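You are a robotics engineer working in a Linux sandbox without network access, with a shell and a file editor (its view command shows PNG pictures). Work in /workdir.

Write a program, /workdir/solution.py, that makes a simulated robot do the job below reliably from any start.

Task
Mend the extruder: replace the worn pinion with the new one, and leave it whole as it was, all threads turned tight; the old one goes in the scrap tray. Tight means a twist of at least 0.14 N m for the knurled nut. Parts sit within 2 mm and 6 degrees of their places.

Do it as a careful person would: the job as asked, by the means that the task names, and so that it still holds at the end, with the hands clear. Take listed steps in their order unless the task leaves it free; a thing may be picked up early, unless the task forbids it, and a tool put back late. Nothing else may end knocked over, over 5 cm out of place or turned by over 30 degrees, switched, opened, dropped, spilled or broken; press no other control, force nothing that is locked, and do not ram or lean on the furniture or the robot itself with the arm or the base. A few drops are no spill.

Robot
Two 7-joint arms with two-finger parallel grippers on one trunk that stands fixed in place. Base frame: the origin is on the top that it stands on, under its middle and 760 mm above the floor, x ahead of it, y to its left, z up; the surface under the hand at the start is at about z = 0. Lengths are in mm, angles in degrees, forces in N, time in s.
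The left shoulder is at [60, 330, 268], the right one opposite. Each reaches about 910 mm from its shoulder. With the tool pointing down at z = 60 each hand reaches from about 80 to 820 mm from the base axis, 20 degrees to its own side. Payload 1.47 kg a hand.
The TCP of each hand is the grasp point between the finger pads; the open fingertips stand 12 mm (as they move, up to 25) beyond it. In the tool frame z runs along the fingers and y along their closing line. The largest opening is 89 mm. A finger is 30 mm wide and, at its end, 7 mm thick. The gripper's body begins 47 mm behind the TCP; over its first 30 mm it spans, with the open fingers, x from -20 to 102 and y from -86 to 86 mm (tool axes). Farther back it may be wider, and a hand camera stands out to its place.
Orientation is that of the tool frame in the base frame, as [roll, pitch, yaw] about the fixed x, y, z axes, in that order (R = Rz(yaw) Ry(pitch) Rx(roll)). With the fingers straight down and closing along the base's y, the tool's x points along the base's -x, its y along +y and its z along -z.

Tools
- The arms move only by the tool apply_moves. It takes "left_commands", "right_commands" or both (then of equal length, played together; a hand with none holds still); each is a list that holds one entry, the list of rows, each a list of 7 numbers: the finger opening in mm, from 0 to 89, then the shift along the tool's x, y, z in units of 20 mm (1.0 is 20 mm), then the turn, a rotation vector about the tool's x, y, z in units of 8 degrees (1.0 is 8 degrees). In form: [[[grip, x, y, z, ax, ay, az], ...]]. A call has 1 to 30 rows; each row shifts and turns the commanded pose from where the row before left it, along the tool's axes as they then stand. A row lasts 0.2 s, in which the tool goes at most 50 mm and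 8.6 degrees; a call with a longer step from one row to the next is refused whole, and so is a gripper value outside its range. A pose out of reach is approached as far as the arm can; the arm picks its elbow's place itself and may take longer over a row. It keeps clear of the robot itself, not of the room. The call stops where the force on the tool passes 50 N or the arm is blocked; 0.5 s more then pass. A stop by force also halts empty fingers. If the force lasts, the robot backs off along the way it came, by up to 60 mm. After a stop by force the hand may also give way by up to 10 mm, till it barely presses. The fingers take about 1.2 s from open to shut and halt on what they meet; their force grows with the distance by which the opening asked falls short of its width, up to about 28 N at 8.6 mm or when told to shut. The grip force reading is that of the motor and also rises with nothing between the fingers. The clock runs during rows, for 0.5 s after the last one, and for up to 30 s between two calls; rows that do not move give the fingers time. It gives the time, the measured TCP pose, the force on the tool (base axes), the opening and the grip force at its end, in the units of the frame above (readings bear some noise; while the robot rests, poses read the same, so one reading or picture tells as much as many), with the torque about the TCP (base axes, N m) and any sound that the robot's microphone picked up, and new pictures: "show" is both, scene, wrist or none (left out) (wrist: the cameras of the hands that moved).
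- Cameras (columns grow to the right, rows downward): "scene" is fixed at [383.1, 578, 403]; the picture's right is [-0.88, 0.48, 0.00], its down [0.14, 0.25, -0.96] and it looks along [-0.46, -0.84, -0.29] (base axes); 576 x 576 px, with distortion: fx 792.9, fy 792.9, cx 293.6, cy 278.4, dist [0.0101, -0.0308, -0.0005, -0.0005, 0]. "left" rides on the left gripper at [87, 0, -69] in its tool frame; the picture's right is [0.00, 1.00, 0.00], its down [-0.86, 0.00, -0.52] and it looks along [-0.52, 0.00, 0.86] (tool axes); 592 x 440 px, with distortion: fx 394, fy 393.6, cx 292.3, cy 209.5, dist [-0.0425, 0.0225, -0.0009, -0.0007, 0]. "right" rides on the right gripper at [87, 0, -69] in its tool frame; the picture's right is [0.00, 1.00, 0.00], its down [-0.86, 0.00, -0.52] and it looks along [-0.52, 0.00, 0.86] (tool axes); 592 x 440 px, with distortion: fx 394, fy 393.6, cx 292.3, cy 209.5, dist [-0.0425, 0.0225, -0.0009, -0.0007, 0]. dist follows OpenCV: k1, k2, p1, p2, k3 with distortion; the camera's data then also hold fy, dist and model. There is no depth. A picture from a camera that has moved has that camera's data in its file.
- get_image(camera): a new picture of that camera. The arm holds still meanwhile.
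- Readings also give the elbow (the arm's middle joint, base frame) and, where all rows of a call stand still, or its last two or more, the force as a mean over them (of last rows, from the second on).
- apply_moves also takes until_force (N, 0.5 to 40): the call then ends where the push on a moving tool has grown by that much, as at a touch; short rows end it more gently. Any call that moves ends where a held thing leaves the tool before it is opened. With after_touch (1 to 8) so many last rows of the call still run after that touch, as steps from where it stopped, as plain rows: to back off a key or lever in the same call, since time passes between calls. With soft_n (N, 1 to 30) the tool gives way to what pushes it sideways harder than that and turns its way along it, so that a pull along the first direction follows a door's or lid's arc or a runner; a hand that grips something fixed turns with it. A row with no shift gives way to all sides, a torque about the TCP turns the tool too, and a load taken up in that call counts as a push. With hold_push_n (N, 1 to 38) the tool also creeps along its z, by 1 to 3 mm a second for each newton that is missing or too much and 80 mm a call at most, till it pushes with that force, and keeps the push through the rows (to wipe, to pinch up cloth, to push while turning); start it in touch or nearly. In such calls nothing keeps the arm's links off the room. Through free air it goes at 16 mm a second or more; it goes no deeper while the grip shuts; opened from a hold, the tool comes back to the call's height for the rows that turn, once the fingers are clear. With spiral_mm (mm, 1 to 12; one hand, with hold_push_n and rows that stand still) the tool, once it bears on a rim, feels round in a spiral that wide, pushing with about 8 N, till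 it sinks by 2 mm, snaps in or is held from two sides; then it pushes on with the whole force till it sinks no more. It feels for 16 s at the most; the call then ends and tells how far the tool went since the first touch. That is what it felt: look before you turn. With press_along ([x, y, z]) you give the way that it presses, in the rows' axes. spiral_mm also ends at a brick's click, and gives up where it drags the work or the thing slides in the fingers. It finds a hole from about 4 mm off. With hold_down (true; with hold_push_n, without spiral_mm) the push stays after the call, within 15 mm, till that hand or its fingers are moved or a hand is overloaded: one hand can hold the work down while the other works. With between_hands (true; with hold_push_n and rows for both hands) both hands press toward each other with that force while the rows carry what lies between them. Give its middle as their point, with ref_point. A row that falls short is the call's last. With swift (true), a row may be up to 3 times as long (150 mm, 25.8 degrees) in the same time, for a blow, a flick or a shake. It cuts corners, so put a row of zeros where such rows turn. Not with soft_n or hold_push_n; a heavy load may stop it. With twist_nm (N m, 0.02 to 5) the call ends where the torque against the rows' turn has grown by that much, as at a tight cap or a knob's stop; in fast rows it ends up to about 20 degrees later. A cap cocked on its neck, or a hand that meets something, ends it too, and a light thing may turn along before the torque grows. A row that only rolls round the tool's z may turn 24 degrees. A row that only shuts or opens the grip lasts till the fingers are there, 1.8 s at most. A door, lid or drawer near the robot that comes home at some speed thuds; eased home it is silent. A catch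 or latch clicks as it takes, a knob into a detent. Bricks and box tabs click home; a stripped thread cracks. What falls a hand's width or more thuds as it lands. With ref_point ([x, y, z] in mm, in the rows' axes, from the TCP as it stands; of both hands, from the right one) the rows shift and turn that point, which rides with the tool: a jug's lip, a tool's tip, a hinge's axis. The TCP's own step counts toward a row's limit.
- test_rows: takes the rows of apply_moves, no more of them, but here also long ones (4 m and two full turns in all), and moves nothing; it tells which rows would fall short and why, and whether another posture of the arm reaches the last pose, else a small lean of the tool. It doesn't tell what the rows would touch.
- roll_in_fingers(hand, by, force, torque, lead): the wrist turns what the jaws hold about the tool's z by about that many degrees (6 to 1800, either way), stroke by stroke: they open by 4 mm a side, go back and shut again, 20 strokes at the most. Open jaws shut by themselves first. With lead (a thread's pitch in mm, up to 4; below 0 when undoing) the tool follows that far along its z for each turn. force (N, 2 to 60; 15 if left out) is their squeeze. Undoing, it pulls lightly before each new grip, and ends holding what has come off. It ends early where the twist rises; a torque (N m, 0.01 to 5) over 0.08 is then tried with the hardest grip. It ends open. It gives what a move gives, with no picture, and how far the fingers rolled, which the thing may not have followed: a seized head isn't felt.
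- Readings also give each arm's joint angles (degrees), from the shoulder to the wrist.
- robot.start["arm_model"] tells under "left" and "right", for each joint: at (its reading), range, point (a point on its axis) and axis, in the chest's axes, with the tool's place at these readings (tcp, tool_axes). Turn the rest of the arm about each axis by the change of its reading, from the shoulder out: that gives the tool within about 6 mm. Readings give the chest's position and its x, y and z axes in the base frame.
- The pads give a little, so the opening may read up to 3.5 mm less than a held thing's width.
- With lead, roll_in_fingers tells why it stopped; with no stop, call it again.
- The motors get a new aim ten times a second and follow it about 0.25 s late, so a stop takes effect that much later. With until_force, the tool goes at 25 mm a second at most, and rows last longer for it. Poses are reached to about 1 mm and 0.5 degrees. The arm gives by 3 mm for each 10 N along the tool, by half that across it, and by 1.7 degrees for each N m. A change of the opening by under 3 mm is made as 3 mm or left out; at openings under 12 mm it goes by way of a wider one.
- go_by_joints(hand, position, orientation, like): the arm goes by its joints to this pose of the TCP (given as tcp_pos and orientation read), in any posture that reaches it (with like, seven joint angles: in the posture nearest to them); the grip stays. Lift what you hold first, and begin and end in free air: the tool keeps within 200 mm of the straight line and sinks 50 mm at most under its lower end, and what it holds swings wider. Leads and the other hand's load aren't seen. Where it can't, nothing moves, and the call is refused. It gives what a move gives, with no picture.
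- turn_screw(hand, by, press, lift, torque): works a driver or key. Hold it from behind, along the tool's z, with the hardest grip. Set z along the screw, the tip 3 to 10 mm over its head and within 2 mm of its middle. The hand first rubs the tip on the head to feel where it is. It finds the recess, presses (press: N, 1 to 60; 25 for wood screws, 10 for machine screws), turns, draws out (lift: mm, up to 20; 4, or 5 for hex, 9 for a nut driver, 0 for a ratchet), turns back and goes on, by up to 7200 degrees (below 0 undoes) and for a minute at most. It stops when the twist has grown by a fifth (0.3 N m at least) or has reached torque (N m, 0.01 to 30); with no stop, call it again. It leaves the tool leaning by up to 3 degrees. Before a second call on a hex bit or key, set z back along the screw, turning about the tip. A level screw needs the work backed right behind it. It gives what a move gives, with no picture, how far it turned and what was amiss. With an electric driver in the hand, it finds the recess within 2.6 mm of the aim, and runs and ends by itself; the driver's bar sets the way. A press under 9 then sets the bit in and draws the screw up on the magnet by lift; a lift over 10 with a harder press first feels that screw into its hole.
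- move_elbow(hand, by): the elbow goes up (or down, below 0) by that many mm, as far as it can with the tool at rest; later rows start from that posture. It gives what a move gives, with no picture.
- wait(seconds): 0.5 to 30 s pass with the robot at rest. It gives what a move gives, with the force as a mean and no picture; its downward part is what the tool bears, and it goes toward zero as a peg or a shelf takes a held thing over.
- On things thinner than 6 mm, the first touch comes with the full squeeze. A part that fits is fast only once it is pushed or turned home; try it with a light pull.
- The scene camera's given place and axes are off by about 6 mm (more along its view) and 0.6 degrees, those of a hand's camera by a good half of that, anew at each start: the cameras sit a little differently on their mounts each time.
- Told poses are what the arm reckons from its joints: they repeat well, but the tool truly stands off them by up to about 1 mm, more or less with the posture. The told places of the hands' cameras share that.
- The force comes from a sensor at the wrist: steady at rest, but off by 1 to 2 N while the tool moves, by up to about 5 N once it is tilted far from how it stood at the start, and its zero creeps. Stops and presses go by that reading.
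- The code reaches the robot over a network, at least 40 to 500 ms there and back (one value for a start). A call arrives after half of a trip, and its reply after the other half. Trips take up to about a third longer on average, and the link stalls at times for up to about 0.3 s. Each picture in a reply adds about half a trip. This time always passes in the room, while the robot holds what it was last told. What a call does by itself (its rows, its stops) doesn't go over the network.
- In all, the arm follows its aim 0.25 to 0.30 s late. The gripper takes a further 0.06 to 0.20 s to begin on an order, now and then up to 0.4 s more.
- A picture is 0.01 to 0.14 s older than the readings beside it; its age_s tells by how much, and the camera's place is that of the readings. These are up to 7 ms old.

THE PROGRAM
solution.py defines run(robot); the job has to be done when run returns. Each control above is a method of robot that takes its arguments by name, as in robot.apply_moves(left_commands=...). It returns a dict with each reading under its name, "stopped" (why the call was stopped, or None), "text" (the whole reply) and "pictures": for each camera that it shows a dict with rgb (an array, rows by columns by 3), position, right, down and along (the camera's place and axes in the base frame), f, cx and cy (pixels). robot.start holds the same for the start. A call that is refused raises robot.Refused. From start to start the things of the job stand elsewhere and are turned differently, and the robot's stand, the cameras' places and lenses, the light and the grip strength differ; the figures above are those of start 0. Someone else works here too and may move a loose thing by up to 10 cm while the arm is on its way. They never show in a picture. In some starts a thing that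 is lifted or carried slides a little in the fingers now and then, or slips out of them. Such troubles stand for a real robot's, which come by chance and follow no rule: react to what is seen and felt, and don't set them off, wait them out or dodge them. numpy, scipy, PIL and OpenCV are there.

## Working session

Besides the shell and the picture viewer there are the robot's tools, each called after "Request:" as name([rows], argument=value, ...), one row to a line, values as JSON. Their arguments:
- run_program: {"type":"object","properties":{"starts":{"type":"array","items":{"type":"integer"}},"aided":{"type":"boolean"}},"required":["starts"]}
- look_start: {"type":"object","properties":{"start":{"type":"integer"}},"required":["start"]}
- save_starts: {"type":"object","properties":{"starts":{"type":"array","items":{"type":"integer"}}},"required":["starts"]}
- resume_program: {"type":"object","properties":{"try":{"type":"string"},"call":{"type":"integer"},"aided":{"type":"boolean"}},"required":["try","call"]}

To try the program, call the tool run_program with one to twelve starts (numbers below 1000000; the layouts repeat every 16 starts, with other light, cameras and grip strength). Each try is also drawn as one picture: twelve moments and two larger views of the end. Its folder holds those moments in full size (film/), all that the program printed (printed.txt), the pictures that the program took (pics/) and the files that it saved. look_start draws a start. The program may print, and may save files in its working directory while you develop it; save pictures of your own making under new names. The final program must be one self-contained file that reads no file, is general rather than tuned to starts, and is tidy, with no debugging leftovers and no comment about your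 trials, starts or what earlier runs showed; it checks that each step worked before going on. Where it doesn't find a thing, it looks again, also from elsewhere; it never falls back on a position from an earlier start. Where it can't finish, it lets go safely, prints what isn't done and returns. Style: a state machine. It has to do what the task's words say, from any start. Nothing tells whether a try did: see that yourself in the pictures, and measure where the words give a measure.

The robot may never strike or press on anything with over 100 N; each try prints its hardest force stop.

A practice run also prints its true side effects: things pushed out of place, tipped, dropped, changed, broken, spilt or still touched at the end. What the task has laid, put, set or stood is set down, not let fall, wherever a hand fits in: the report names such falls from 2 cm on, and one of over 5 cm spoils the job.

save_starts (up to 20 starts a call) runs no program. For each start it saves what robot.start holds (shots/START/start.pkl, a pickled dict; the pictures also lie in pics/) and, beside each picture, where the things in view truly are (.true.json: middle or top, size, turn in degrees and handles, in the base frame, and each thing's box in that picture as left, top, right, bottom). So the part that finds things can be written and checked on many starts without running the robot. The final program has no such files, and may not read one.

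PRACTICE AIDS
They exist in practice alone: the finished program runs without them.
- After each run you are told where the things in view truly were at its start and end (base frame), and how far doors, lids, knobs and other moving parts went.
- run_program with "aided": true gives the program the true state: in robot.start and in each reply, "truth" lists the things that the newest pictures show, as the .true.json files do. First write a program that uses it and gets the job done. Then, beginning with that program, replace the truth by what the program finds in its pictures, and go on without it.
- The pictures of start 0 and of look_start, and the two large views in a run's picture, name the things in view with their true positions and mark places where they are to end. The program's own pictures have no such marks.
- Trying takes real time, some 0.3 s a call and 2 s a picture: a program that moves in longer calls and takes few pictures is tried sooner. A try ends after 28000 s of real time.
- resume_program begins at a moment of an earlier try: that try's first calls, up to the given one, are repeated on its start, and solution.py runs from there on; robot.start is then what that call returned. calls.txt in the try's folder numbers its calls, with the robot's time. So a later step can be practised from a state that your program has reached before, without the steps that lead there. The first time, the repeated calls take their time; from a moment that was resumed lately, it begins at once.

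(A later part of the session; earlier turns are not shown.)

```bash
cd /workdir && wc -l src/*.py && cat src/a_head.py src/b_view.py
```

```text
   64 src/a_head.py
  185 src/b_view.py
  196 src/c_find.py
  183 src/d_hand.py
  141 src/e_room.py
  316 src/f_work.py
  336 src/g_job.py
 1421 total
"""Mend the extruder: swap its worn pinion for the new one and close it up again.

The left hand does the work, guided by its own camera and by touch; the right arm stands aside.
Lengths are in mm, angles in degrees, forces in N and twists in N m, all in the base frame.
"""
from dataclasses import dataclass
from enum import Enum, auto
from itertools import combinations, groupby, product

import cv2
import numpy as np
from scipy import ndimage
from scipy.optimize import least_squares
from scipy.spatial.transform import Rotation

# The extruder and its parts.
STUD_SPACING = 60.0
SHAFT_OFFSET = 3.0
NUT_SEAT, COVER_SEAT, PINION_SEAT = 76.0, 68.0, 50.0
STUD_TOP, SHAFT_TOP = 84.0, 72.2
NUT_DIAMETER, NUT_HEIGHT, NUT_BORE = 22.0, 14.0, 7.4
PINION_DIAMETER, PINION_HEIGHT, PINION_BORE = 16.0, 17.0, 5.2
COVER_LENGTH, COVER_WIDTH, COVER_HEIGHT, COVER_BORE = 76.0, 30.0, 8.0, 7.0
TRAY_LENGTH, TRAY_WIDTH, TRAY_RIM, TRAY_FLOOR = 102.0, 82.0, 22.0, 4.0
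THREAD_PITCH = 0.8
TWIST_NEEDED, TWIST_AIM = 0.14, 0.21

# The hand, in its tool frame.
FINGER_REACH, FINGER_HALF_WIDTH = 25.0, 15.0
CAMERA_PLACE = np.array([87.0, 0.0, -69.0])
LEFT_SHOULDER, RIGHT_SHOULDER = np.array([60.0, 330.0, 268.0]), np.array([60.0, -330.0, 268.0])
WORK_AREA = np.array([[-45.0, -290.0], [400.0, 290.0]])
LOW_AIR = 135.0
ALL_YAWS = range(0, 360, 15)
UP = np.array([0.0, 0.0, 1.0])


def heading(angle):
    """The level unit vector at this angle from the base's x axis."""
    return np.array([np.cos(np.radians(angle)), np.sin(np.radians(angle)), 0.0])


def angle_of(vector):
    return float(np.degrees(np.arctan2(vector[1], vector[0])))


def wrap(angle, period=360.0):
    return (angle + period / 2) % period - period / 2


def gap(a, b):
    """The level distance between two points."""
    return float(np.hypot(a[0] - b[0], a[1] - b[1]))


def at_height(point, z):
    return np.array([point[0], point[1], z], float)


def beyond_rectangle(offsets, yaw, length, width):
    """How far these offsets from a level rectangle's middle lie outside it (below 0: inside)."""
    return np.maximum(np.abs(offsets @ heading(yaw)) - length / 2, np.abs(offsets @ heading(yaw + 90)) - width / 2)


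# ---------------------------------------------------------------------------------------------
# Pictures
# ---------------------------------------------------------------------------------------------

class View:
    """A picture of the hand camera. `mount` is the shared correction of the camera's told pose."""

    def __init__(self, picture, opening, mount):
        self.rgb = np.asarray(picture["rgb"], np.float32)
        self.told_place = np.array(picture["position"], float)
        self.told_axes = np.array([picture["right"], picture["down"], picture["along"]], float).T
        self.matrix = np.array([[picture["f"], 0, picture["cx"]],
                                [0, picture.get("fy", picture["f"]), picture["cy"]], [0, 0, 1.0]])
        self.distortion = np.array(picture.get("dist", [0.0] * 5), float)
        self.mount = mount
        self.clear = self._beside_fingers(opening)

    def _beside_fingers(self, opening):
        """The mask of the pixels that the fingers leave free."""
        tool_to_camera = np.array([[0, 1, 0], [-0.856, 0, -0.517], [-0.517, 0, 0.856]])
        tip = np.interp(opening, [40, 70, 89], [FINGER_REACH, 21, 12])
        mask = np.ones(self.rgb.shape[:2], np.uint8)
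        for side in (-1, 1):
            corners = [(x, side * (opening / 2 + out), z) for x in (-17, 17)
                       for out, z in ((-1, tip), (10, tip), (-1, -45), (32, -45))]
            pixels = self._pixels((np.array(corners) - CAMERA_PLACE) @ tool_to_camera.T)
            cv2.fillConvexPoly(mask, cv2.convexHull(pixels.astype(np.int32)), 0)
        return mask

    def _pixels(self, local):
        depth = np.maximum(local[..., 2], 1.0)
        x, y = np.clip(local[..., 0] / depth, -1.2, 1.2), np.clip(local[..., 1] / depth, -1.2, 1.2)
        k1, k2, p1, p2, k3 = self.distortion
        r2 = x * x + y * y
        radial = 1 + r2 * (k1 + r2 * (k2 + r2 * k3))
        u = x * radial + 2 * p1 * x * y + p2 * (r2 + 2 * x * x)
        v = y * radial + 2 * p2 * x * y + p1 * (r2 + 2 * y * y)
        return np.stack([u, v], -1) * np.diag(self.matrix)[:2] + self.matrix[:2, 2]

    def pose(self, mount=None):
        mount = self.mount if mount is None else mount
        turn = Rotation.from_rotvec(mount[3:], degrees=True).as_matrix()
        return self.told_place + self.told_axes @ mount[:3], self.told_axes @ turn

    def project(self, points, mount=None):
        place, axes = self.pose(mount)
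        return self._pixels((np.asarray(points, float) - place) @ axes)

    def ray(self, pixel):
        flat = cv2.undistortPoints(np.array([[pixel]], float), self.matrix, self.distortion)[0, 0]
        way = self.pose()[1] @ np.append(flat, 1.0)
        return way / np.linalg.norm(way)

    def locate(self, pixel, z):
        """The point at height z that this pixel shows."""
        place, way = self.pose()[0], self.ray(pixel)
        return place + way * (z - place[2]) / min(way[2], -1e-3)

    def sample(self, image, points):
        """An image of this view read at a 2-D array of points, and which of them are in sight."""
        pixels = self.project(points).astype(np.float32)
        values = cv2.remap(image, pixels, None, cv2.INTER_LINEAR, borderMode=cv2.BORDER_REPLICATE)
        return values, cv2.remap(self.clear, pixels, None, cv2.INTER_NEAREST) > 0

    def smooth(self, sigma=0.8):
        return cv2.GaussianBlur(self.rgb, (0, 0), sigma)


def bench_grid(z, step=1.0):
    """Points over the whole work area at height z; columns run along x, rows along y."""
    xs, ys = (np.arange(low, high, step) for low, high in zip(*WORK_AREA))
    return np.dstack([*np.meshgrid(xs, ys), np.full((len(ys), len(xs)), float(z))])


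def ring_kernel(inner, outer, sector=None):
    """An averaging kernel over a ring, or over one of its eight sectors."""
    ticks = np.arange(-int(outer), int(outer) + 1)
    x, y = np.meshgrid(ticks, ticks)
    inside = (np.hypot(x, y) >= inner) & (np.hypot(x, y) <= outer)
    if sector is not None:
        inside &= np.abs(wrap(np.degrees(np.arctan2(y, x)) - 45 * sector)) <= 30
    return (inside / inside.sum()).astype(np.float32)


def ring_mean(image, inner, outer):
    return cv2.filter2D(image, -1, ring_kernel(inner, outer))


def sector_means(image, inner, outer):
    return np.array([cv2.filter2D(image, -1, ring_kernel(inner, outer, sector)) for sector in range(8)])


def peaks(score, grid, least, apart, count=6):
    """The points of the grid where the score peaks, best first."""
    score, found = cv2.GaussianBlur(score.astype(np.float32), (0, 0), 1.0), []
    while len(found) < count and score.max() > least:
        row, column = np.unravel_index(score.argmax(), score.shape)
        found.append(grid[row, column].copy())
        cv2.circle(score, (int(column), int(row)), apart, least - 1.0, -1)
    return found


def level_grid(centre, half, step, yaw=0.0):
    """Points of a level square about centre; columns run along yaw, rows across it."""
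    ticks = np.arange(-half, half + step / 2, step)
    return centre + ticks[None, :, None] * heading(yaw) + ticks[:, None, None] * heading(yaw + 90)


def triangulate(sightings):
    """The point nearest to the rays of these (view, pixel) pairs."""
    normal, moment = np.zeros((3, 3)), np.zeros(3)
    for view, pixel in sightings:
        across = np.eye(3) - np.outer(view.ray(pixel), view.ray(pixel))
        normal += across
        moment += across @ view.pose()[0]
    return np.linalg.lstsq(normal, moment, rcond=None)[0]


def hue_and_saturation(rgb):
    red, green, blue = np.moveaxis(rgb, -1, 0)
    hue = np.degrees(np.arctan2(np.sqrt(3) * (green - blue), 2 * red - green - blue))
    return hue.astype(np.float32), (np.ptp(rgb, axis=-1) / (rgb.max(-1) + 8)).astype(np.float32)


def blueness(rgb):
    return (rgb[..., 2] - rgb[..., 0]) / (rgb[..., 2] + rgb[..., 0] + 20)


def hue_over_bench(view):
    """How much yellower than the wood around it each pixel is, and its saturation."""
    hue, saturation = hue_and_saturation(view.smooth(1.0))
    woody = (hue > 8) & (hue < 42) & (saturation > 0.2) & (view.clear > 0)
    local = np.full_like(hue, np.median(hue[woody]) if woody.any() else 25.0)
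    for band in (12, 6):
        weight = (woody & (np.abs(hue - local) < band)).astype(np.float32)
        local += cv2.blur((hue - local) * weight, (71, 71)) / (cv2.blur(weight, (71, 71)) + 0.02)
    return hue - local, saturation


def circle(radius, count=48, centre=(0.0, 0.0)):
    """An outline: rows of a point and its normal, (x, y, nx, ny)."""
    turn = np.linspace(0, 2 * np.pi, count, endpoint=False)
    normals = np.c_[np.cos(turn), np.sin(turn)]
    return np.c_[centre + radius * normals, normals]


def rectangle(length, width, step=2.0):
    along, across = (np.arange(-size / 2 + 2, size / 2 - 1.9, step) for size in (length, width))
    return np.array([(x, side * width / 2, 0, side) for side in (-1, 1) for x in along]
                    + [(side * length / 2, y, side, 0) for side in (-1, 1) for y in across])


def fit_outline(view, image, outline, centre, yaw=0.0, reaches=(2.0, 1.2, 0.8), wall=0.0):
    """Pull a level outline onto the edges of an image; walls that face the camera count by their foot.

    Returns its centre, its yaw and the share of the outline that lies on an edge.
    """
    centre, share = np.array(centre, float), 0.0
    grain = max(0.3, np.linalg.norm(centre - view.pose()[0]) / view.matrix[0, 0])
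    for reach in reaches:
        axes = np.array([heading(yaw), heading(yaw + 90)])
        points, normals = outline[:, :2] @ axes, outline[:, 2:] @ axes
        points[((view.pose()[0] - centre - points) * normals).sum(1) > 0, 2] -= wall
        offsets = grain / 4 * np.arange(-int(4 * reach / grain) - 8, int(4 * reach / grain) + 9)
        profiles, seen = view.sample(image, centre + points[:, None] + offsets[:, None] * normals[:, None])
        slopes = ndimage.gaussian_filter1d(np.atleast_3d(profiles), 3, axis=1, order=1, mode="nearest")
        strength = np.linalg.norm(slopes, axis=2)[:, 5:-5]
        best = strength.argmax(1)
        usable = seen[:, len(offsets) // 2] & (best > 0) & (best < strength.shape[1] - 1)
        if usable.sum() < 8:
            return centre, yaw, 0.0
        found = offsets[5:-5][best][usable]
        lever = np.radians(np.cross(points, normals)[:, 2])
        design = np.c_[normals[:, :2], lever, np.ones(len(lever))][usable]
        weights = np.ones(len(found))
        for _ in range(6):
            step = np.linalg.solve((design.T * weights) @ design + 1e-2 * np.eye(4), (design.T * weights) @ found)
            misfit = found - design @ step
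            weights = 1 / (1 + (misfit / (0.25 * reach)) ** 2)
        centre[:2] += step[:2]
        yaw += step[2]
        share = float((np.abs(misfit) < 0.8 * grain).sum() / len(outline))
    return centre, yaw, share
```

```bash
cd /workdir && cat src/c_find.py
```

```text
# ---------------------------------------------------------------------------------------------
# Finding things
# ---------------------------------------------------------------------------------------------

def ring_colour(view, centre, radius):
    """The median colour on a level circle."""
    colours, _ = view.sample(view.rgb, centre + np.pad(circle(radius)[None, :, :2], ((0, 0), (0, 0), (0, 1))))
    return np.median(colours[0], axis=0)


def log_colours(view):
    return np.log(view.smooth(0.6) + 15)


def find_nuts(view, top):
    """The bores of all blue nuts in a view, taking their top faces to lie at this height."""
    rgb, grid = view.smooth(0.6), bench_grid(top)
    plan, seen = view.sample(blueness(rgb), grid)
    plan = np.clip(plan, -0.1, 0.3) * seen
    collar = np.sort(sector_means(plan, 5, 8.5), axis=0)[2]
    bores = []
    for guess in peaks(np.minimum(collar, collar - ring_mean(plan, 0, 2.5)), grid, 0.1, 12):
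        _, green, blue_part = ring_colour(view, guess, 6.5)
        bore, _, share = fit_outline(view, rgb[..., 2] - rgb[..., 0], circle(NUT_BORE / 2), guess)
        if share > 0.55 and green < 0.85 * blue_part:
            bores.append(bore)
    return bores


def find_nut_pair(view):
    """The two nuts on the extruder, ordered along the base's y, or None."""
    for pair in combinations(find_nuts(view, NUT_SEAT + NUT_HEIGHT), 2):
        if abs(gap(*pair) - STUD_SPACING) < 5:
            return sorted(pair, key=lambda bore: bore[1])
    return None


def calibrate(views, mount):
    """Correct the camera's mount from views of both nuts; returns their tops, or None."""
    pairs = [(view, pair) for view in views if (pair := find_nut_pair(view))]
    if len(pairs) < 4:
        return None
    pixels = [view.project(pair) for view, pair in pairs]

    def misfits(unknowns):
        nuts = unknowns[6:].reshape(2, 3)
        seen = [(view.project(nuts, unknowns[:6]) - pixel).ravel() for (view, _), pixel in zip(pairs, pixels)]
        priors = [unknowns[:6] / (3, 3, 6, 0.4, 0.4, 0.4), nuts[:, 2] - NUT_SEAT - NUT_HEIGHT]
        return np.concatenate(seen + priors)

    guess = np.r_[mount, np.median([pair for _, pair in pairs], axis=0).ravel()]
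    result = least_squares(misfits, guess, loss="soft_l1")
    if np.median(np.abs(result.fun[:-8])) > 1.0:
        return None
    mount[:] = result.x[:6]
    return result.x[6:].reshape(2, 3)


def brassiness(view):
    excess, saturation = hue_over_bench(view)
    return np.clip(excess / 12, 0, 1) * ((saturation > 0.25) & (excess < 40))


def steeliness(view):
    """How far each pixel is from the strong warm colours of the bench, the tray and the red plate."""
    rgb = view.smooth(1.0)
    warmth = (rgb[..., 0] - rgb[..., 2]) / (rgb[..., 0] + 30)
    return np.clip((0.35 - np.abs(warmth)) / 0.2, 0, 1)


def find_spots(views, feature, z, radius=PINION_DIAMETER / 2):
    """Places at height z where the views agree on a lone spot of this feature, best first."""
    grid = bench_grid(z)
    total, count = np.zeros(grid.shape[:2], np.float32), np.zeros(grid.shape[:2], np.float32)
    for view in views:
        plan, seen = view.sample(feature(view).astype(np.float32), grid)
        seen = cv2.erode(seen.astype(np.uint8), np.ones((15, 15)))
        around = sector_means(plan, radius + 5, radius + 10).max(0)
        total += seen * np.maximum(ring_mean(plan, 0, radius - 1) - around, 0)
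        count += seen
    return peaks(total / (count + 0.7), grid, 0.1, 20)


def find_upright_pinion(view, near, top, within=14.0):
    """The middle of the top face of an upright brass pinion near this place, or None."""
    colours, grid = log_colours(view), level_grid(at_height(near, top), within + 7, 0.5)
    light, seen = view.sample(colours[..., :2].mean(2), grid)
    score = (sector_means(light, 8, 12).min(0) - ring_mean(light, 0, 4)) * seen
    for guess in peaks(score, grid, 0.25, 12, count=2):
        face = ring_colour(view, guess, 5.2)
        hue, saturation = hue_and_saturation(face)
        if not (27 < hue < 65 and saturation > 0.3 or face[:2].min() > 230):
            continue
        bore, _, bore_share = fit_outline(view, colours, circle(PINION_BORE / 2), guess, reaches=(1.2, 0.8))
        rim, _, rim_share = fit_outline(view, colours, circle(PINION_DIAMETER / 2), bore, reaches=(1.0, 0.7))
        if bore_share + rim_share > 1.1:
            return rim if rim_share > 0.5 else bore
    return None


def way_to_teeth(views, middle):
    """The way that a lying pinion's toothed end points: teeth show as fine stripes along its axis."""
    ticks = np.arange(-12, 12.1, 0.25)
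    spot = ticks[None, :] + 1j * ticks[:, None]
    grain, square = np.zeros(spot.shape, complex), 0j
    for view in views:
        light, _ = view.sample(np.log(view.rgb[..., 1] + 15), level_grid(middle + 6 * UP, 12, 0.25))
        fine = cv2.GaussianBlur(light, (0, 0), 1.0) - cv2.GaussianBlur(light, (0, 0), 3.0)
        slope = np.gradient(fine, axis=1) + 1j * np.gradient(fine, axis=0)
        grain += slope ** 2 / (np.abs(slope) + 1e-3)
        square += (slope ** 4 / (np.abs(slope) ** 3 + 1e-9))[np.abs(spot) < 7].sum()

    def stripes(way):
        turn = np.exp(-1j * np.radians(way))
        band = ((spot * turn).real > 4) & ((spot * turn).real < 8) & (np.abs((spot * turn).imag) < 5)
        return -(grain[band] * turn ** 2).real.mean()

    return float(wrap(max(np.degrees(np.angle(square)) / 4 + 90 * np.arange(4), key=stripes)))


def find_shaft_hole(view, middle):
    """The cover's shaft hole near the middle of its top face, or None."""
    colours, grid = log_colours(view), level_grid(middle, 12, 0.5)
    light, seen = view.sample(colours.mean(2), grid)
    score = (sector_means(light, 8, 11).min(0) - ring_mean(light, 0, 5)) * seen
    for guess in peaks(score, grid, 0.1, 12, count=1):
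        hole, _, share = fit_outline(view, colours, circle(COVER_BORE / 2), guess, reaches=(1.0, 0.7))
        return hole if share > 0.5 else guess
    return None


def fit_cover(view, guess, yaw):
    """The middle of the cover's top face and the way to its shaft hole, from a close guess, or None."""
    rgb = view.smooth(0.6)
    middle, yaw, share = fit_outline(view, rgb[..., 0] - rgb[..., 2], rectangle(COVER_LENGTH, COVER_WIDTH),
                                     guess, yaw, reaches=(3.5, 1.5, 0.8), wall=COVER_HEIGHT)
    hole = find_shaft_hole(view, middle) if share > 0.3 else None
    if hole is None:
        return None
    if (hole - middle) @ heading(yaw) < 0:
        yaw += 180
    by_hole = hole - SHAFT_OFFSET * heading(yaw)
    return (by_hole, float(wrap(yaw))) if gap(by_hole, middle) < 2.0 else None


def find_cover(view, top):
    """Like fit_cover, for a cover anywhere in the view whose top face lies at this height."""
    rgb, grid = view.smooth(1.0), bench_grid(top, 2.0)
    pale = (hue_and_saturation(rgb)[1] < 0.22) & (rgb.min(2) > 0.45 * np.median(rgb.max(2)))
    plan, seen = view.sample(pale.astype(np.float32), grid)
    offsets, yaws, scores = level_grid(np.zeros(3), 50, 2.0), np.arange(0, 180, 4), []
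    for yaw in yaws:
        beyond = beyond_rectangle(offsets, yaw, COVER_LENGTH, COVER_WIDTH)
        inside, margin = beyond < 0, (beyond > 0) & (beyond < 8)
        scores.append(cv2.filter2D(plan * seen, -1, inside / inside.sum() - margin / margin.sum()))
    for guess in peaks(np.max(scores, axis=0), grid, 0.4, 10, count=3):
        column, row = np.round((guess - grid[0, 0])[:2] / 2).astype(int)
        found = fit_cover(view, guess, yaws[np.argmax([score[row, column] for score in scores])])
        if found:
            return found
    return None


def tray_yellow(view):
    excess, saturation = hue_over_bench(view)
    return ((excess > 12) & (excess < 45) & (saturation > 0.35)).astype(np.float32)


def find_tray(views):
    """The middle and yaw of the yellow tray if the views together show all of it, else None."""
    grid = bench_grid(TRAY_RIM - 1)
    samples = [view.sample(tray_yellow(view), grid) for view in views]
    share = sum(plan * seen for plan, seen in samples) / np.maximum(sum(seen * 1.0 for _, seen in samples), 1)
    yellow = cv2.morphologyEx((share > 0.55).astype(np.uint8), cv2.MORPH_CLOSE, np.ones((5, 5)))
    yellow = cv2.morphologyEx(ndimage.binary_fill_holes(yellow).astype(np.uint8), cv2.MORPH_OPEN, np.ones((9, 9)))
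    for contour in cv2.findContours(yellow, cv2.RETR_EXTERNAL, cv2.CHAIN_APPROX_NONE)[0]:
        (column, row), sides, turn = cv2.minAreaRect(contour)
        filled = cv2.contourArea(cv2.convexHull(contour)) / (sides[0] * sides[1] + 1)
        if abs(max(sides) - TRAY_LENGTH) < 10 and abs(min(sides) - TRAY_WIDTH) < 10 and filled > 0.8:
            return at_height(grid[0, 0] + (column, row, 0), 0.0), turn + 90 * (sides[1] > sides[0])
    return None


def bare_share(views, grid):
    """For each point of a grid on the bench, the share of the views that show bare wood there."""
    votes, count = np.zeros(grid.shape[:2]), np.zeros(grid.shape[:2])
    for view in views:
        excess, saturation = hue_over_bench(view)
        bare, seen = view.sample(((excess > -9) & (excess < 5.5) & (saturation > 0.3)).astype(np.float32), grid)
        glare, _ = view.sample(((saturation < 0.35) & (view.rgb[..., 0] > 200)).astype(np.float32), grid)
        weight = seen * (1 - 0.8 * glare)
        votes += weight * bare
        count += weight
    return votes / np.maximum(count, 0.5)
```

```bash
cd /workdir && cat src/d_hand.py src/e_room.py
```

```text
# ---------------------------------------------------------------------------------------------
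# The hand
# ---------------------------------------------------------------------------------------------

class Trouble(Exception):
    """A step did not work out."""


class Blocked(Trouble):
    """The hand has not got to where it was sent."""


class Slipped(Trouble):
    """What the hand carried has left the fingers."""


@dataclass
class Pose:
    """A tool pose. The camera's side faces yaw; with tilt the fingers point toward that side."""
    place: np.ndarray
    yaw: float
    tilt: float = 0.0

    @property
    def axes(self):
        return Rotation.from_euler("ZXY", [self.yaw, 180, self.tilt], degrees=True).as_matrix()

    @classmethod
    def putting(cls, tool_point, target, yaw, tilt=0.0):
        """The pose that brings a point of the tool frame to a target, with the wrist's roll in range."""
        pose = cls(np.zeros(3), yaw, tilt)
        pose.place = target - pose.axes @ tool_point
        pose.yaw = pose.bearing + wrap(yaw - pose.bearing)
        return pose

    @property
    def bearing(self):
        return angle_of(self.place - LEFT_SHOULDER)

    def shifted(self, shift):
        return Pose(self.place + shift, self.yaw, self.tilt)

    def backed(self, distance):
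        return self.shifted(-distance * self.axes[:, 2])

    def toward(self, other, share):
        return Pose(self.place + share * (other.place - self.place), self.yaw + share * (other.yaw - self.yaw),
                    self.tilt + share * (other.tilt - self.tilt))

    def steps_to(self, other, step, turn):
        """Evenly spaced poses after this one up to the other."""
        count = int(np.ceil(max(np.linalg.norm(other.place - self.place) / step, 1e-3,
                                np.hypot(other.yaw - self.yaw, other.tilt - self.tilt) / turn)))
        return [self.toward(other, (index + 1) / count) for index in range(count)]


class Hand:
    """The left hand. Every move starts from the measured pose."""

    def __init__(self, robot):
        self.robot = robot
        self.reading = robot.start
        self.mount = np.zeros(6)
        self.opening = 89.0
        self.load = None

    def read(self, name):
        return np.array(self.reading["left_" + name], float)

    @property
    def axes(self):
        return Rotation.from_euler("xyz", self.read("orientation"), degrees=True).as_matrix()

    @property
    def pose(self):
        """The measured pose; its yaw counts whole turns as the wrist's last joint does."""
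        axes, place = self.axes, self.read("tcp_pos")
        rough = angle_of(place - LEFT_SHOULDER) + self.read("joint angles")[6]
        return Pose(place, rough + wrap(angle_of(axes[:, 1]) + 90 - rough),
                    float(np.degrees(np.arctan2(axes[2, 0], -axes[2, 2]))))

    @property
    def width(self):
        return float(self.read("grip_width"))

    def to_tool(self, point):
        return (point - self.read("tcp_pos")) @ self.axes

    def from_tool(self, point):
        return self.read("tcp_pos") + self.axes @ point

    def view(self):
        return View(self.robot.get_image(camera="left")["pictures"]["left"], self.width, self.mount)

    def play(self, rows, **options):
        """Run rows of motion; returns why they were stopped, or None."""
        for first in range(0, len(rows), 30):
            commands = [[[float(value) for value in row] for row in rows[first:first + 30]]]
            self.reading = self.robot.apply_moves(left_commands=commands, **options)
            stopped = self.reading["stopped"]
            if self.load is not None and self.opening == 0 and self.width < self.load.width - 5:
                raise Slipped(f"the {self.load.name} slipped out of the fingers")
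            if stopped:
                return stopped
        return None

    def still(self, count=1, opening=None):
        return [[self.opening if opening is None else opening, 0, 0, 0, 0, 0, 0]] * count

    def spin(self, angle, step=22.5, opening=None):
        """Rows that turn the upright tool counter-clockwise as seen from above."""
        count = int(np.ceil(abs(angle) / step))
        return [[self.opening if opening is None else opening, 0, 0, 0, 0, 0, -angle / count / 8]] * count

    def rows_through(self, poses, step, turn, opening=None):
        last, axes, rows = self.pose, self.axes, []
        for goal in poses:
            for pose in last.steps_to(goal, step, turn):
                shift = (pose.place - last.place) @ axes
                twist = Rotation.from_matrix(axes.T @ pose.axes).as_rotvec(degrees=True)
                rows.append([self.opening if opening is None else opening, *shift / 20, *twist / 8])
                last, axes = pose, pose.axes
        return rows

    def reaches(self, poses, opening=None):
        """Whether the arm can pass through these poses, clear of the robot itself."""
        rows = [[float(value) for value in row] for row in self.rows_through(poses, 150, 30, opening)]
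        try:
            return "left hand would fall short" not in self.robot.test_rows(left_commands=[rows])
        except self.robot.Refused:
            return False

    def move(self, *poses, step=30.0):
        """Go through poses in free air. Down among the things on the bench, go slowly and stop at a touch."""
        legs = zip([self.pose, *poses], poses)
        for descending, group in groupby(legs, lambda leg: leg[1].place[2] < min(leg[0].place[2] - 3, LOW_AIR)):
            goals = [goal for _, goal in group]
            if descending:
                stopped = self.play(self.rows_through(goals, 5, 7.5), until_force=7)
            else:
                stopped = self.play(self.rows_through(goals, step, 7.5) + self.still())
            if stopped:
                raise Blocked(f"the hand was stopped on its way: {stopped}")
            if not self.is_at(goals[-1], 2.0):
                self.play(self.rows_through(goals[-1:], 5, 7.5) + self.still(), until_force=7)
            if not self.is_at(goals[-1], 5.0):
                raise Blocked("the arm does not reach a pose")

    def retreat(self, distance):
        """Draw back along the fingers, as far as the arm can."""
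        stopped = self.play(self.rows_through([self.pose.backed(distance)], 12, 7.5))
        if stopped:
            raise Blocked(f"the hand was stopped on its way: {stopped}")

    def is_at(self, pose, within):
        """Whether the hand is within so many mm and degrees of a pose."""
        now = self.pose
        return max(np.linalg.norm(now.place - pose.place), abs(now.yaw - pose.yaw), abs(now.tilt - pose.tilt)) < within

    def feel(self, pose, force=3.0, step=1.5):
        """Go slowly to a pose; returns whether the hand touched something first."""
        return bool(self.play(self.rows_through([pose], step, 7.5), until_force=force))

    def open(self, opening):
        self.load, self.opening = None, float(opening)
        if abs(self.width - opening) > 1.5:
            self.play(self.still())

    def grip(self, part):
        """Shut the fingers; returns whether something of the part's width lies between them."""
        self.opening = 0.0
        self.play(self.still())
        if part.width - 2.5 < self.width < part.width + part.slack:
            self.load = part
        return self.load is part

    def swing(self, side, pose, joints):
        """Take either arm by its joints to a pose, in the posture nearest to these joint angles."""
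        orientation = Rotation.from_matrix(pose.axes).as_euler("xyz", degrees=True).tolist()
        self.reading = self.robot.go_by_joints(hand=side, position=pose.place.tolist(),
                                               orientation=orientation, like=list(joints))


# ---------------------------------------------------------------------------------------------
# The bench
# ---------------------------------------------------------------------------------------------

@dataclass(eq=False)
class Part:
    """A loose part. `place` is the middle of its underside; `yaw` is the way that its long side points."""
    name: str
    length: float
    width: float
    height: float
    grip_depth: float
    play: float
    slack: float = 2.0
    place: np.ndarray = None
    yaw: float = 0.0
    lying: bool = False
    fitted: bool = True
    hold: np.ndarray = None
    hold_yaw: float = 0.0

    @property
    def opening(self):
        return self.width + 2 * self.play

    @property
    def rise(self):
        return (self.width if self.lying else self.height) / 2

    @property
    def middle(self):
        return self.place + self.rise * UP

    @property
    def top(self):
        return self.place + 2 * self.rise * UP


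def hand_points(opening, load):
    """Points on the outside of the hand and of what it holds, in the tool frame."""
    points = [(x, side * (opening / 2 + out), z) for side in (-1, 1) for x in (-15, -7, 0, 7, 15)
              for out, z in ((1, 25), (7, 25), (10, 10), (14, -10), (22, -30))]
    points += [(x, y * (opening / 2 + 42), z) for x in (-20, 10, 40, 70, 102)
               for y in (-1, -0.5, 0, 0.5, 1) for z in (-47, -77)]
    points += [(*(radius * heading(turn))[:2], z) for turn in range(0, 360, 30)
               for radius, z in ((42, -90), (48, -130), (52, -180), (65, -240))]
    if load is not None:
        points += [(x * load.length / 2, y * load.width / 2, FINGER_REACH - load.grip_depth + load.height)
                   for x in np.linspace(-1, 1, 7) for y in (-1, 0, 1)]
    return np.array(points)


class Bench:
    """A map of what stands on the bench and how high it may be."""
    STEP = 2.0

    def __init__(self, parts):
        self.grid = bench_grid(3.0, self.STEP)
        self.clutter = np.zeros(self.grid.shape[:2])
        self.parts = parts
        self.extruder = None
        self.tray = None
        self.kept_free = {}
        self.bumps = []

    def beyond(self, middle, yaw, length, width):
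        return beyond_rectangle(self.grid - middle, yaw, length, width)

    def learn(self, views):
        """Take the clutter from views; the tray and the loose parts are tracked by themselves.

        A thing counts as the taller the wider it is. Bulky gear ahead gets a wide berth for its lids.
        """
        clutter = bare_share(views, self.grid) < 0.5
        if self.tray:
            clutter &= self.beyond(*self.tray, TRAY_LENGTH, TRAY_WIDTH) > 5
        for part in self.loose():
            clutter &= self.beyond(part.place, part.yaw, part.length, part.width) > 5
        clutter = ndimage.grey_closing(ndimage.grey_opening(clutter, 3), 3)
        depth = ndimage.distance_transform_edt(clutter) * self.STEP
        self.clutter = clutter * np.minimum(6 * depth - 4, 80)
        bulky = (depth > 42) & (self.grid[..., 0] > 220)
        if bulky.any():
            self.clutter[ndimage.distance_transform_edt(~bulky) * self.STEP < 75] = 170

    def loose(self, but=None):
        return [part for part in self.parts if part is not but and not part.fitted and part.place is not None]

    def heights(self, but=None):
        """The map of heights, without one part."""
        heights = self.clutter.copy()
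        if self.extruder:
            heights[self.beyond(*self.extruder, 84, 72) < 0] = 66
            heights[self.beyond(*self.extruder, 84, 32) < 0] = NUT_SEAT + NUT_HEIGHT
        if self.tray:
            beyond = self.beyond(*self.tray, TRAY_LENGTH, TRAY_WIDTH)
            heights[beyond < 0] = TRAY_RIM
            heights[beyond < -5] = TRAY_FLOOR - 1
        for part in self.loose(but):
            inside = self.beyond(part.place, part.yaw, part.length, part.width) < 1
            heights[inside] = np.maximum(heights[inside], part.top[2])
        return ndimage.maximum_filter(heights, 3)

    def at(self, image, points):
        """The values of a map under these points."""
        cells = np.round((points - self.grid[0, 0])[..., :2] / self.STEP).astype(int)
        return image[np.clip(cells[..., 1], 0, image.shape[0] - 1), np.clip(cells[..., 0], 0, image.shape[1] - 1)]

    def intrusion(self, heights, pose, points, margin=0.0):
        """How deep the points of a hand at this pose would reach into things, summed up."""
        points = pose.place + points @ pose.axes.T
        return float(np.maximum(self.at(heights, points) + margin - points[:, 2], 0).sum())

    def bumps_near(self, pose):
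        """How often the hand has met something at about this pose."""
        return sum(gap(pose.place, bump.place) < 30 and abs(wrap(pose.yaw - bump.yaw)) < 50 for bump in self.bumps)

    def room(self, but):
        """The map of the distance to the nearest thing, with space for the fingers round the loose parts."""
        taken = self.heights(but) > 0
        for other in self.loose(but):
            taken |= self.beyond(other.place, other.yaw, other.length, other.width) < 10
        for other, pose in self.kept_free.items():
            if other is not but and other.fitted:
                taken |= self.beyond(pose.place, pose.yaw, other.length, other.opening) < 6
        return ndimage.distance_transform_edt(np.pad(~taken, 1))[1:-1, 1:-1] * self.STEP

    def free_spots(self, part):
        """The (cost, spot, yaw) of bare places near the extruder with room for a part and the fingers."""
        room, offsets = self.room(but=part).astype(np.float32), level_grid(np.zeros(3), 44, self.STEP)
        away = [np.linalg.norm((self.grid - point)[..., :2], axis=2)
                for point in (LEFT_SHOULDER, RIGHT_SHOULDER, np.zeros(3), self.extruder[0])]
        handy = (away[0] > 235) & (away[1] > 200) & (away[2] > 130) & (np.abs(self.grid[..., 0] - 160) < 150)
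        for yaw in ALL_YAWS:
            footprint = np.minimum(beyond_rectangle(offsets, yaw, part.length, part.width),
                                   beyond_rectangle(offsets, yaw, 26, part.opening + 8)) < 0
            clearance = cv2.erode(room, footprint.astype(np.uint8))
            cost = np.where(handy & (clearance > 0), away[3] / 5 + 4 * np.maximum(0, 12 - clearance), 200)
            for spot in peaks(-cost, self.grid, -120, 20):
                yield self.at(cost, spot), at_height(spot, 0.0), yaw
```

```bash
cd /workdir && cat src/f_work.py
```

```text
# ---------------------------------------------------------------------------------------------
# Skills: going, looking, taking and putting
# ---------------------------------------------------------------------------------------------

TIP_FROM, TIP_TO = 45.0, -20.0
HOPELESS = 1500.0
SURVEY = [((250, 130, 380), -20, 12), ((290, -10, 350), 0, 10), ((230, -150, 370), -20, 15),
          ((120, -130, 370), -90, 22), ((130, 110, 330), -135, 25)]


def survey_poses():
    return [Pose.putting(CAMERA_PLACE, np.array(camera, float), yaw, tilt) for camera, yaw, tilt in SURVEY]


def grip_point(part, tilt):
    """Where the part's middle is to lie in the tool frame. A leaning finger takes it with its low corner."""
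    if tilt == 0 and not part.lying:
        return np.array([0, 0, FINGER_REACH - part.grip_depth + part.height / 2])
    lean, rise = np.radians(abs(tilt)), part.rise - 1.5
    run = min(rise / np.tan(2 * lean + 1e-6), FINGER_HALF_WIDTH * np.cos(lean))
    return np.array([np.copysign(1, tilt) * (run * np.cos(lean) + rise * np.sin(lean) - FINGER_HALF_WIDTH), 0,
                     FINGER_REACH + run * np.sin(lean) - rise * np.cos(lean)])


class Worker:
    """The hand, the bench and the parts, with the skills that the job is made of."""

    def __init__(self, robot):
        self.hand = Hand(robot)
        self.nuts = [Part("nut", NUT_DIAMETER, NUT_DIAMETER, NUT_HEIGHT, grip_depth=12, play=5) for _ in range(2)]
        self.cover = Part("cover", COVER_LENGTH, COVER_WIDTH, COVER_HEIGHT, grip_depth=6.5, play=6)
        self.worn, self.new = (Part(name, PINION_DIAMETER, PINION_DIAMETER, PINION_HEIGHT, grip_depth=9, play=6)
                               for name in ("worn pinion", "new pinion"))
        self.new.fitted = False
        self.bench = Bench([*self.nuts, self.cover, self.worn, self.new])

    # Going

    def route(self, goal, then=(), opening=None):
        """The lowest way to a pose that is clear of the bench and in reach, or None."""
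        hand, start = self.hand, self.hand.pose
        heights, points = self.bench.heights(but=hand.load), hand_points(hand.width, hand.load)
        for level in range(40, 230, 10):
            ends = [Pose(at_height(end.place, max(level, end.place[2])), end.yaw, end.tilt) for end in (start, goal)]
            if not any(self.bench.intrusion(heights, pose, points, 10) for pose in ends[0].steps_to(ends[1], 15, 10)):
                break
        middle = Pose(np.array([190.0, 0.0, max(level, 160)]), (start.yaw + goal.yaw) / 2, 10.0)
        risen = [Pose(at_height(end.place, max(140, end.place[2])), end.yaw, end.tilt) for end in ends]
        inward = Pose(risen[0].toward(middle, 0.3).place, start.yaw, start.tilt)
        for way in ([*ends, goal], [risen[0], middle, risen[1], goal], [inward, middle, risen[1], goal]):
            if hand.reaches([*way, *then], opening):
                return way
        return None

    def travel(self, goal):
        way = self.route(goal)
        if way is None:
            raise Trouble("there is no clear way for the arm")
        self.hand.move(*way)

    def choose(self, options, opening, standoff, but=None, then=lambda pose: []):
        """Of (cost, pose) options, the best that is clear and in reach, and the way to its standoff.

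        `then` gives, for a pose, further poses that the hand is to take from there.
        """
        heights, points, yaw = self.bench.heights(but=but), hand_points(opening, None), self.hand.pose.yaw

        def trouble(pose):
            return self.bench.intrusion(heights, pose, points, 1) + 100 * self.bench.bumps_near(pose)

        plans = [(cost + abs(pose.yaw - yaw) / 60, [pose, *then(pose)]) for cost, pose in options]
        plans = [(cost + sum(map(trouble, poses)), poses) for cost, poses in plans
                 if all(abs(pose.yaw - pose.bearing) < 163 for pose in poses)]
        for cost, poses in sorted(plans, key=lambda plan: plan[0]):
            way = cost < HOPELESS and self.route(poses[0].backed(standoff), poses, opening)
            if way:
                return poses[0], way
        raise Trouble("there is no clear pose for the hand")

    # Looking

    def look(self, target, distance=165.0, tilt=20.0, unlike=()):
        """A view of a point, if possible from another side than the views given."""
        sight_line = CAMERA_PLACE + distance * np.array([-np.sin(np.radians(20)), 0, np.cos(np.radians(20))])
        sides = [angle_of(-view.told_axes[:, 1]) for view in unlike]
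        options = [(abs(lean - tilt) + sum(max(0, 110 - abs(wrap(yaw - side))) for side in sides),
                    Pose.putting(sight_line, target, yaw, lean))
                   for yaw, lean in product(range(0, 360, 30), (0, 10, 20, 30, 40))]
        self.hand.move(*self.choose(options, self.hand.width, 0.0)[1])
        return self.hand.view()

    def survey(self):
        """Views of the whole bench."""
        views = []
        for pose in survey_poses():
            way = self.route(pose)
            if way:
                self.hand.move(*way, step=45)
                views.append(self.hand.view())
        return views

    def feature(self, part):
        if part in self.nuts:
            return lambda view: np.clip(blueness(view.smooth()) / 0.3, 0, 1)
        return brassiness if part is self.new else steeliness

    def sight(self, part, view, within=14.0):
        """Correct a part's place from a view if it shows near where it is thought to be."""
        top, yaw = part.top, part.yaw
        if part is self.cover:
            found, yaw = fit_cover(view, top, yaw) or find_cover(view, top[2]) or (None, yaw)
            sightings = [found]
        elif part.lying or part is self.worn:
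            sightings = find_spots([view], self.feature(part), part.middle[2] + 3, part.width / 2)
        elif part is self.new:
            sightings = [find_upright_pinion(view, top, top[2], within)]
        else:
            sightings = find_nuts(view, top[2])
        sightings = [found for found in sightings if found is not None and gap(found, top) < within]
        if sightings:
            part.place, part.yaw = at_height(min(sightings, key=lambda found: gap(found, top)), part.place[2]), yaw
        return bool(sightings)

    def inspect(self, part, guess):
        """Look at a guessed place from several sides; if the part is there, learn just how it lies."""
        views, sightings = [], []
        part.place, part.lying = at_height(guess, 0.0), False
        while len(views) < 3 and len(sightings) < 2:
            views.append(self.look(part.top, tilt=10, unlike=views))
            if self.sight(part, views[-1], within=22):
                sightings.append((views[-1], views[-1].project(part.top)))
        if len(sightings) == 2:
            base = triangulate(sightings)[2] - part.height
            base = base if base > 3 else 0.0
            part.place = at_height(np.mean([view.locate(pixel, base + part.height) for view, pixel in sightings], 0), base)
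            return True
        if part is not self.new:
            return False
        part.place, part.lying = at_height(guess, 0.0), True
        spots = [spot for spot in find_spots(views, brassiness, part.rise + 3) if gap(spot, guess) < 15]
        if spots:
            part.place = at_height(spots[0], 0.0)
            part.yaw = way_to_teeth(views, part.middle)
        return bool(spots)

    def find(self, part, views=None):
        """Search for a part: in the views given or near where it was, then all over the bench."""
        last = part.place
        searches = [lambda: views or [self.look(at_height(last, 0.0), distance=300)], self.survey, self.survey]
        for search in searches:
            part.place = None
            pictures = search()
            if part is self.cover:
                guesses = [found[0] for view in pictures if (found := find_cover(view, part.height))]
            else:
                guesses = find_spots(pictures, self.feature(part), part.height - 3, part.width / 2)
            known = [other.place for other in self.bench.loose()]
            guesses = [guess for guess in guesses if all(gap(guess, place) > 12 for place in known)]
            guesses.sort(key=lambda guess: self.bench.at(self.bench.clutter, guess) >= 80)
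            if any(self.inspect(part, guess) for guess in guesses[:2]):
                return
        part.place = None
        raise Trouble(f"the {part.name} is not to be found")

    def find_tray(self, views=None):
        """Find the scrap tray: in the views given or near where it was, then all over the bench."""
        for search in (lambda: views or [self.look(self.bench.tray[0], distance=280)], self.survey, self.survey):
            found = find_tray(search())
            if found:
                self.bench.tray = found
                return
        raise Trouble("the scrap tray is not to be found")

    # Taking and putting

    def grasps(self, part):
        """The (cost, pose) options for taking a part from the bench."""
        if part is self.cover:
            ways = [(abs(tilt) * 3, part.yaw + turn, tilt) for turn in (0, 180) for tilt in (0, 15)]
        elif part.lying:
            ways = [(0, part.yaw, TIP_FROM)]
            ways += [(30 + tilt + turn % 180 / 9, part.yaw + turn, tilt) for turn in (0, 90, 180, 270) for tilt in (0, 15, 30)]
        else:
            ways = [(cost, yaw, tilt) for yaw in ALL_YAWS for cost, tilt in ((0, 0), (40, 30), (45, 15), (60, -15))]
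        return [(cost, Pose.putting(grip_point(part, tilt), part.middle, yaw, tilt)) for cost, yaw, tilt in ways]

    def close_on(self, part, pose, opening):
        """From just behind a grasp pose, feel in and grip; without the part, let go and back out."""
        hand = self.hand
        hand.open(opening)
        touched = hand.feel(pose, force=4.0, step=2.5)
        if (not touched or np.linalg.norm(hand.pose.place - pose.place) < 1.5) and hand.grip(part):
            part.hold = hand.to_tool(part.middle) * (1, 0, 1)
            part.hold_yaw = part.yaw - hand.pose.yaw
            return True
        if touched:
            self.bench.bumps.append(pose)
        hand.open(opening)
        hand.retreat(40)
        return False

    def pick(self, part):
        """Take a part from the bench, looking at it up to the last moment."""
        hand = self.hand
        for _ in range(6):
            hand.open(part.opening)
            grasp, way = self.choose(self.grasps(part), part.opening, 60, but=part)
            hand.move(*way)
            planned = part.place
            for standoff in (26, 18):
                if not self.sight(part, hand.view()) or gap(part.place, planned) > 6:
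                    self.find(part)
                    break
                yaw = grasp.yaw + (wrap(part.yaw - grasp.yaw, 180) if part is self.cover else 0)
                grasp = Pose.putting(grip_point(part, grasp.tilt), part.middle, yaw, grasp.tilt)
                hand.move(grasp.backed(standoff))
            else:
                if self.close_on(part, grasp, part.opening):
                    self.check_hold(part)
                    hand.move(hand.pose.shifted(12 * UP), step=10)
                    return grasp
        raise Trouble(f"the {part.name} could not be picked up")

    def check_hold(self, part):
        """Measure where an upright part sits in the fingers; returns how far it is seen to have slid."""
        hand = self.hand
        part.place, part.yaw = hand.from_tool(part.hold) - part.rise * UP, hand.pose.yaw + part.hold_yaw
        if part.lying or part is self.worn or not self.sight(part, hand.view()):
            return 0.0
        before, part.hold = part.hold, hand.to_tool(part.middle)
        return float(np.linalg.norm(part.hold - before))

    def lower(self, part, pose, way, opening):
        """Carry a part along a way, lower it till it touches and let go."""
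        hand = self.hand
        hand.move(*way, pose.backed(9))
        if not hand.feel(pose.shifted(-8 * UP)):
            raise Trouble(f"the {part.name} finds nothing to stand on")
        part.place, part.yaw = at_height(hand.from_tool(part.hold), 0.0), hand.pose.yaw + part.hold_yaw
        hand.open(opening)
        hand.retreat(60)

    def set_down_options(self, part, tilt):
        """The (cost, pose) options for setting down the part in the hand."""
        rise = np.hypot(part.width, part.height) / 2 + 2 if tilt == TIP_TO else part.rise
        return [(cost, Pose.putting(part.hold, spot + rise * UP, yaw, tilt))
                for cost, spot, yaw in self.bench.free_spots(part)]

    def put_down(self, part, tilt, then=lambda pose: []):
        """Set the part in the hand down on a free spot."""
        self.lower(part, *self.choose(self.set_down_options(part, tilt), part.opening, 35, part, then), part.opening)

    def park(self, part):
        """Set a part aside upright and see that it stands."""
        self.put_down(part, round(self.hand.pose.tilt / 5) * 5)
        if not self.sight(part, self.hand.view()):
            self.find(part)

    def right(self, part, grasp):
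        """Bring a lying part in the hand a step nearer to standing: tip it up, or lay it where that can be done."""
        def tipping_grasp(pose):
            middle = pose.place + pose.axes @ part.hold
            tipping = Pose.putting(grip_point(part, TIP_FROM), middle, pose.yaw + part.hold_yaw, TIP_FROM)
            return [pose.backed(50), tipping.backed(60), tipping]

        if grasp.tilt == TIP_FROM:
            self.put_down(part, TIP_TO)
        else:
            self.put_down(part, grasp.tilt, tipping_grasp)
        if not self.inspect(part, part.place):
            self.find(part)

    def set_out(self, part):
        """Move a loose part until it stands upright where the upright hand can take it."""
        for _ in range(6):
            if not part.lying and self.choose(self.grasps(part), part.opening, 60, part)[0].tilt == 0:
                return
            grasp = self.pick(part)
            if part.lying:
                self.right(part, grasp)
            else:
                self.park(part)
        raise Trouble(f"the {part.name} could not be stood upright")

    def fetch(self, part):
        """End up holding a loose part upright in the upright hand."""
        for _ in range(3):
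            self.set_out(part)
            grasp = self.pick(part)
            if not part.lying and grasp.tilt == 0:
                return
            self.put_down(part, grasp.tilt)
        raise Trouble(f"the {part.name} could not be taken upright")

    def slide_on(self, part, seat, pin_top, yaw):
        """Lower the part in the hand over its pins down to its seat; returns whether it got there."""
        hand = self.hand

        def over(z):
            return Pose.putting(part.hold, at_height(seat, z + part.rise), yaw)

        self.travel(over(max(pin_top, STUD_TOP) + 14))
        if self.check_hold(part) > 2.0:
            return False
        hand.move(over(pin_top + 3))
        goal = over(seat[2])
        hand.feel(goal.shifted(-2.5 * UP), step=1.2)
        if hand.pose.place[2] > goal.place[2] + 1.5:
            hand.play(hand.still(3), hold_push_n=6, spiral_mm=4)
        if abs(hand.pose.place[2] - goal.place[2]) < 1.5:
            part.place = at_height(hand.from_tool(part.hold), seat[2])
            return True
        hand.move(hand.pose.shifted((STUD_TOP + 10 - seat[2]) * UP), step=8)
        return False
```

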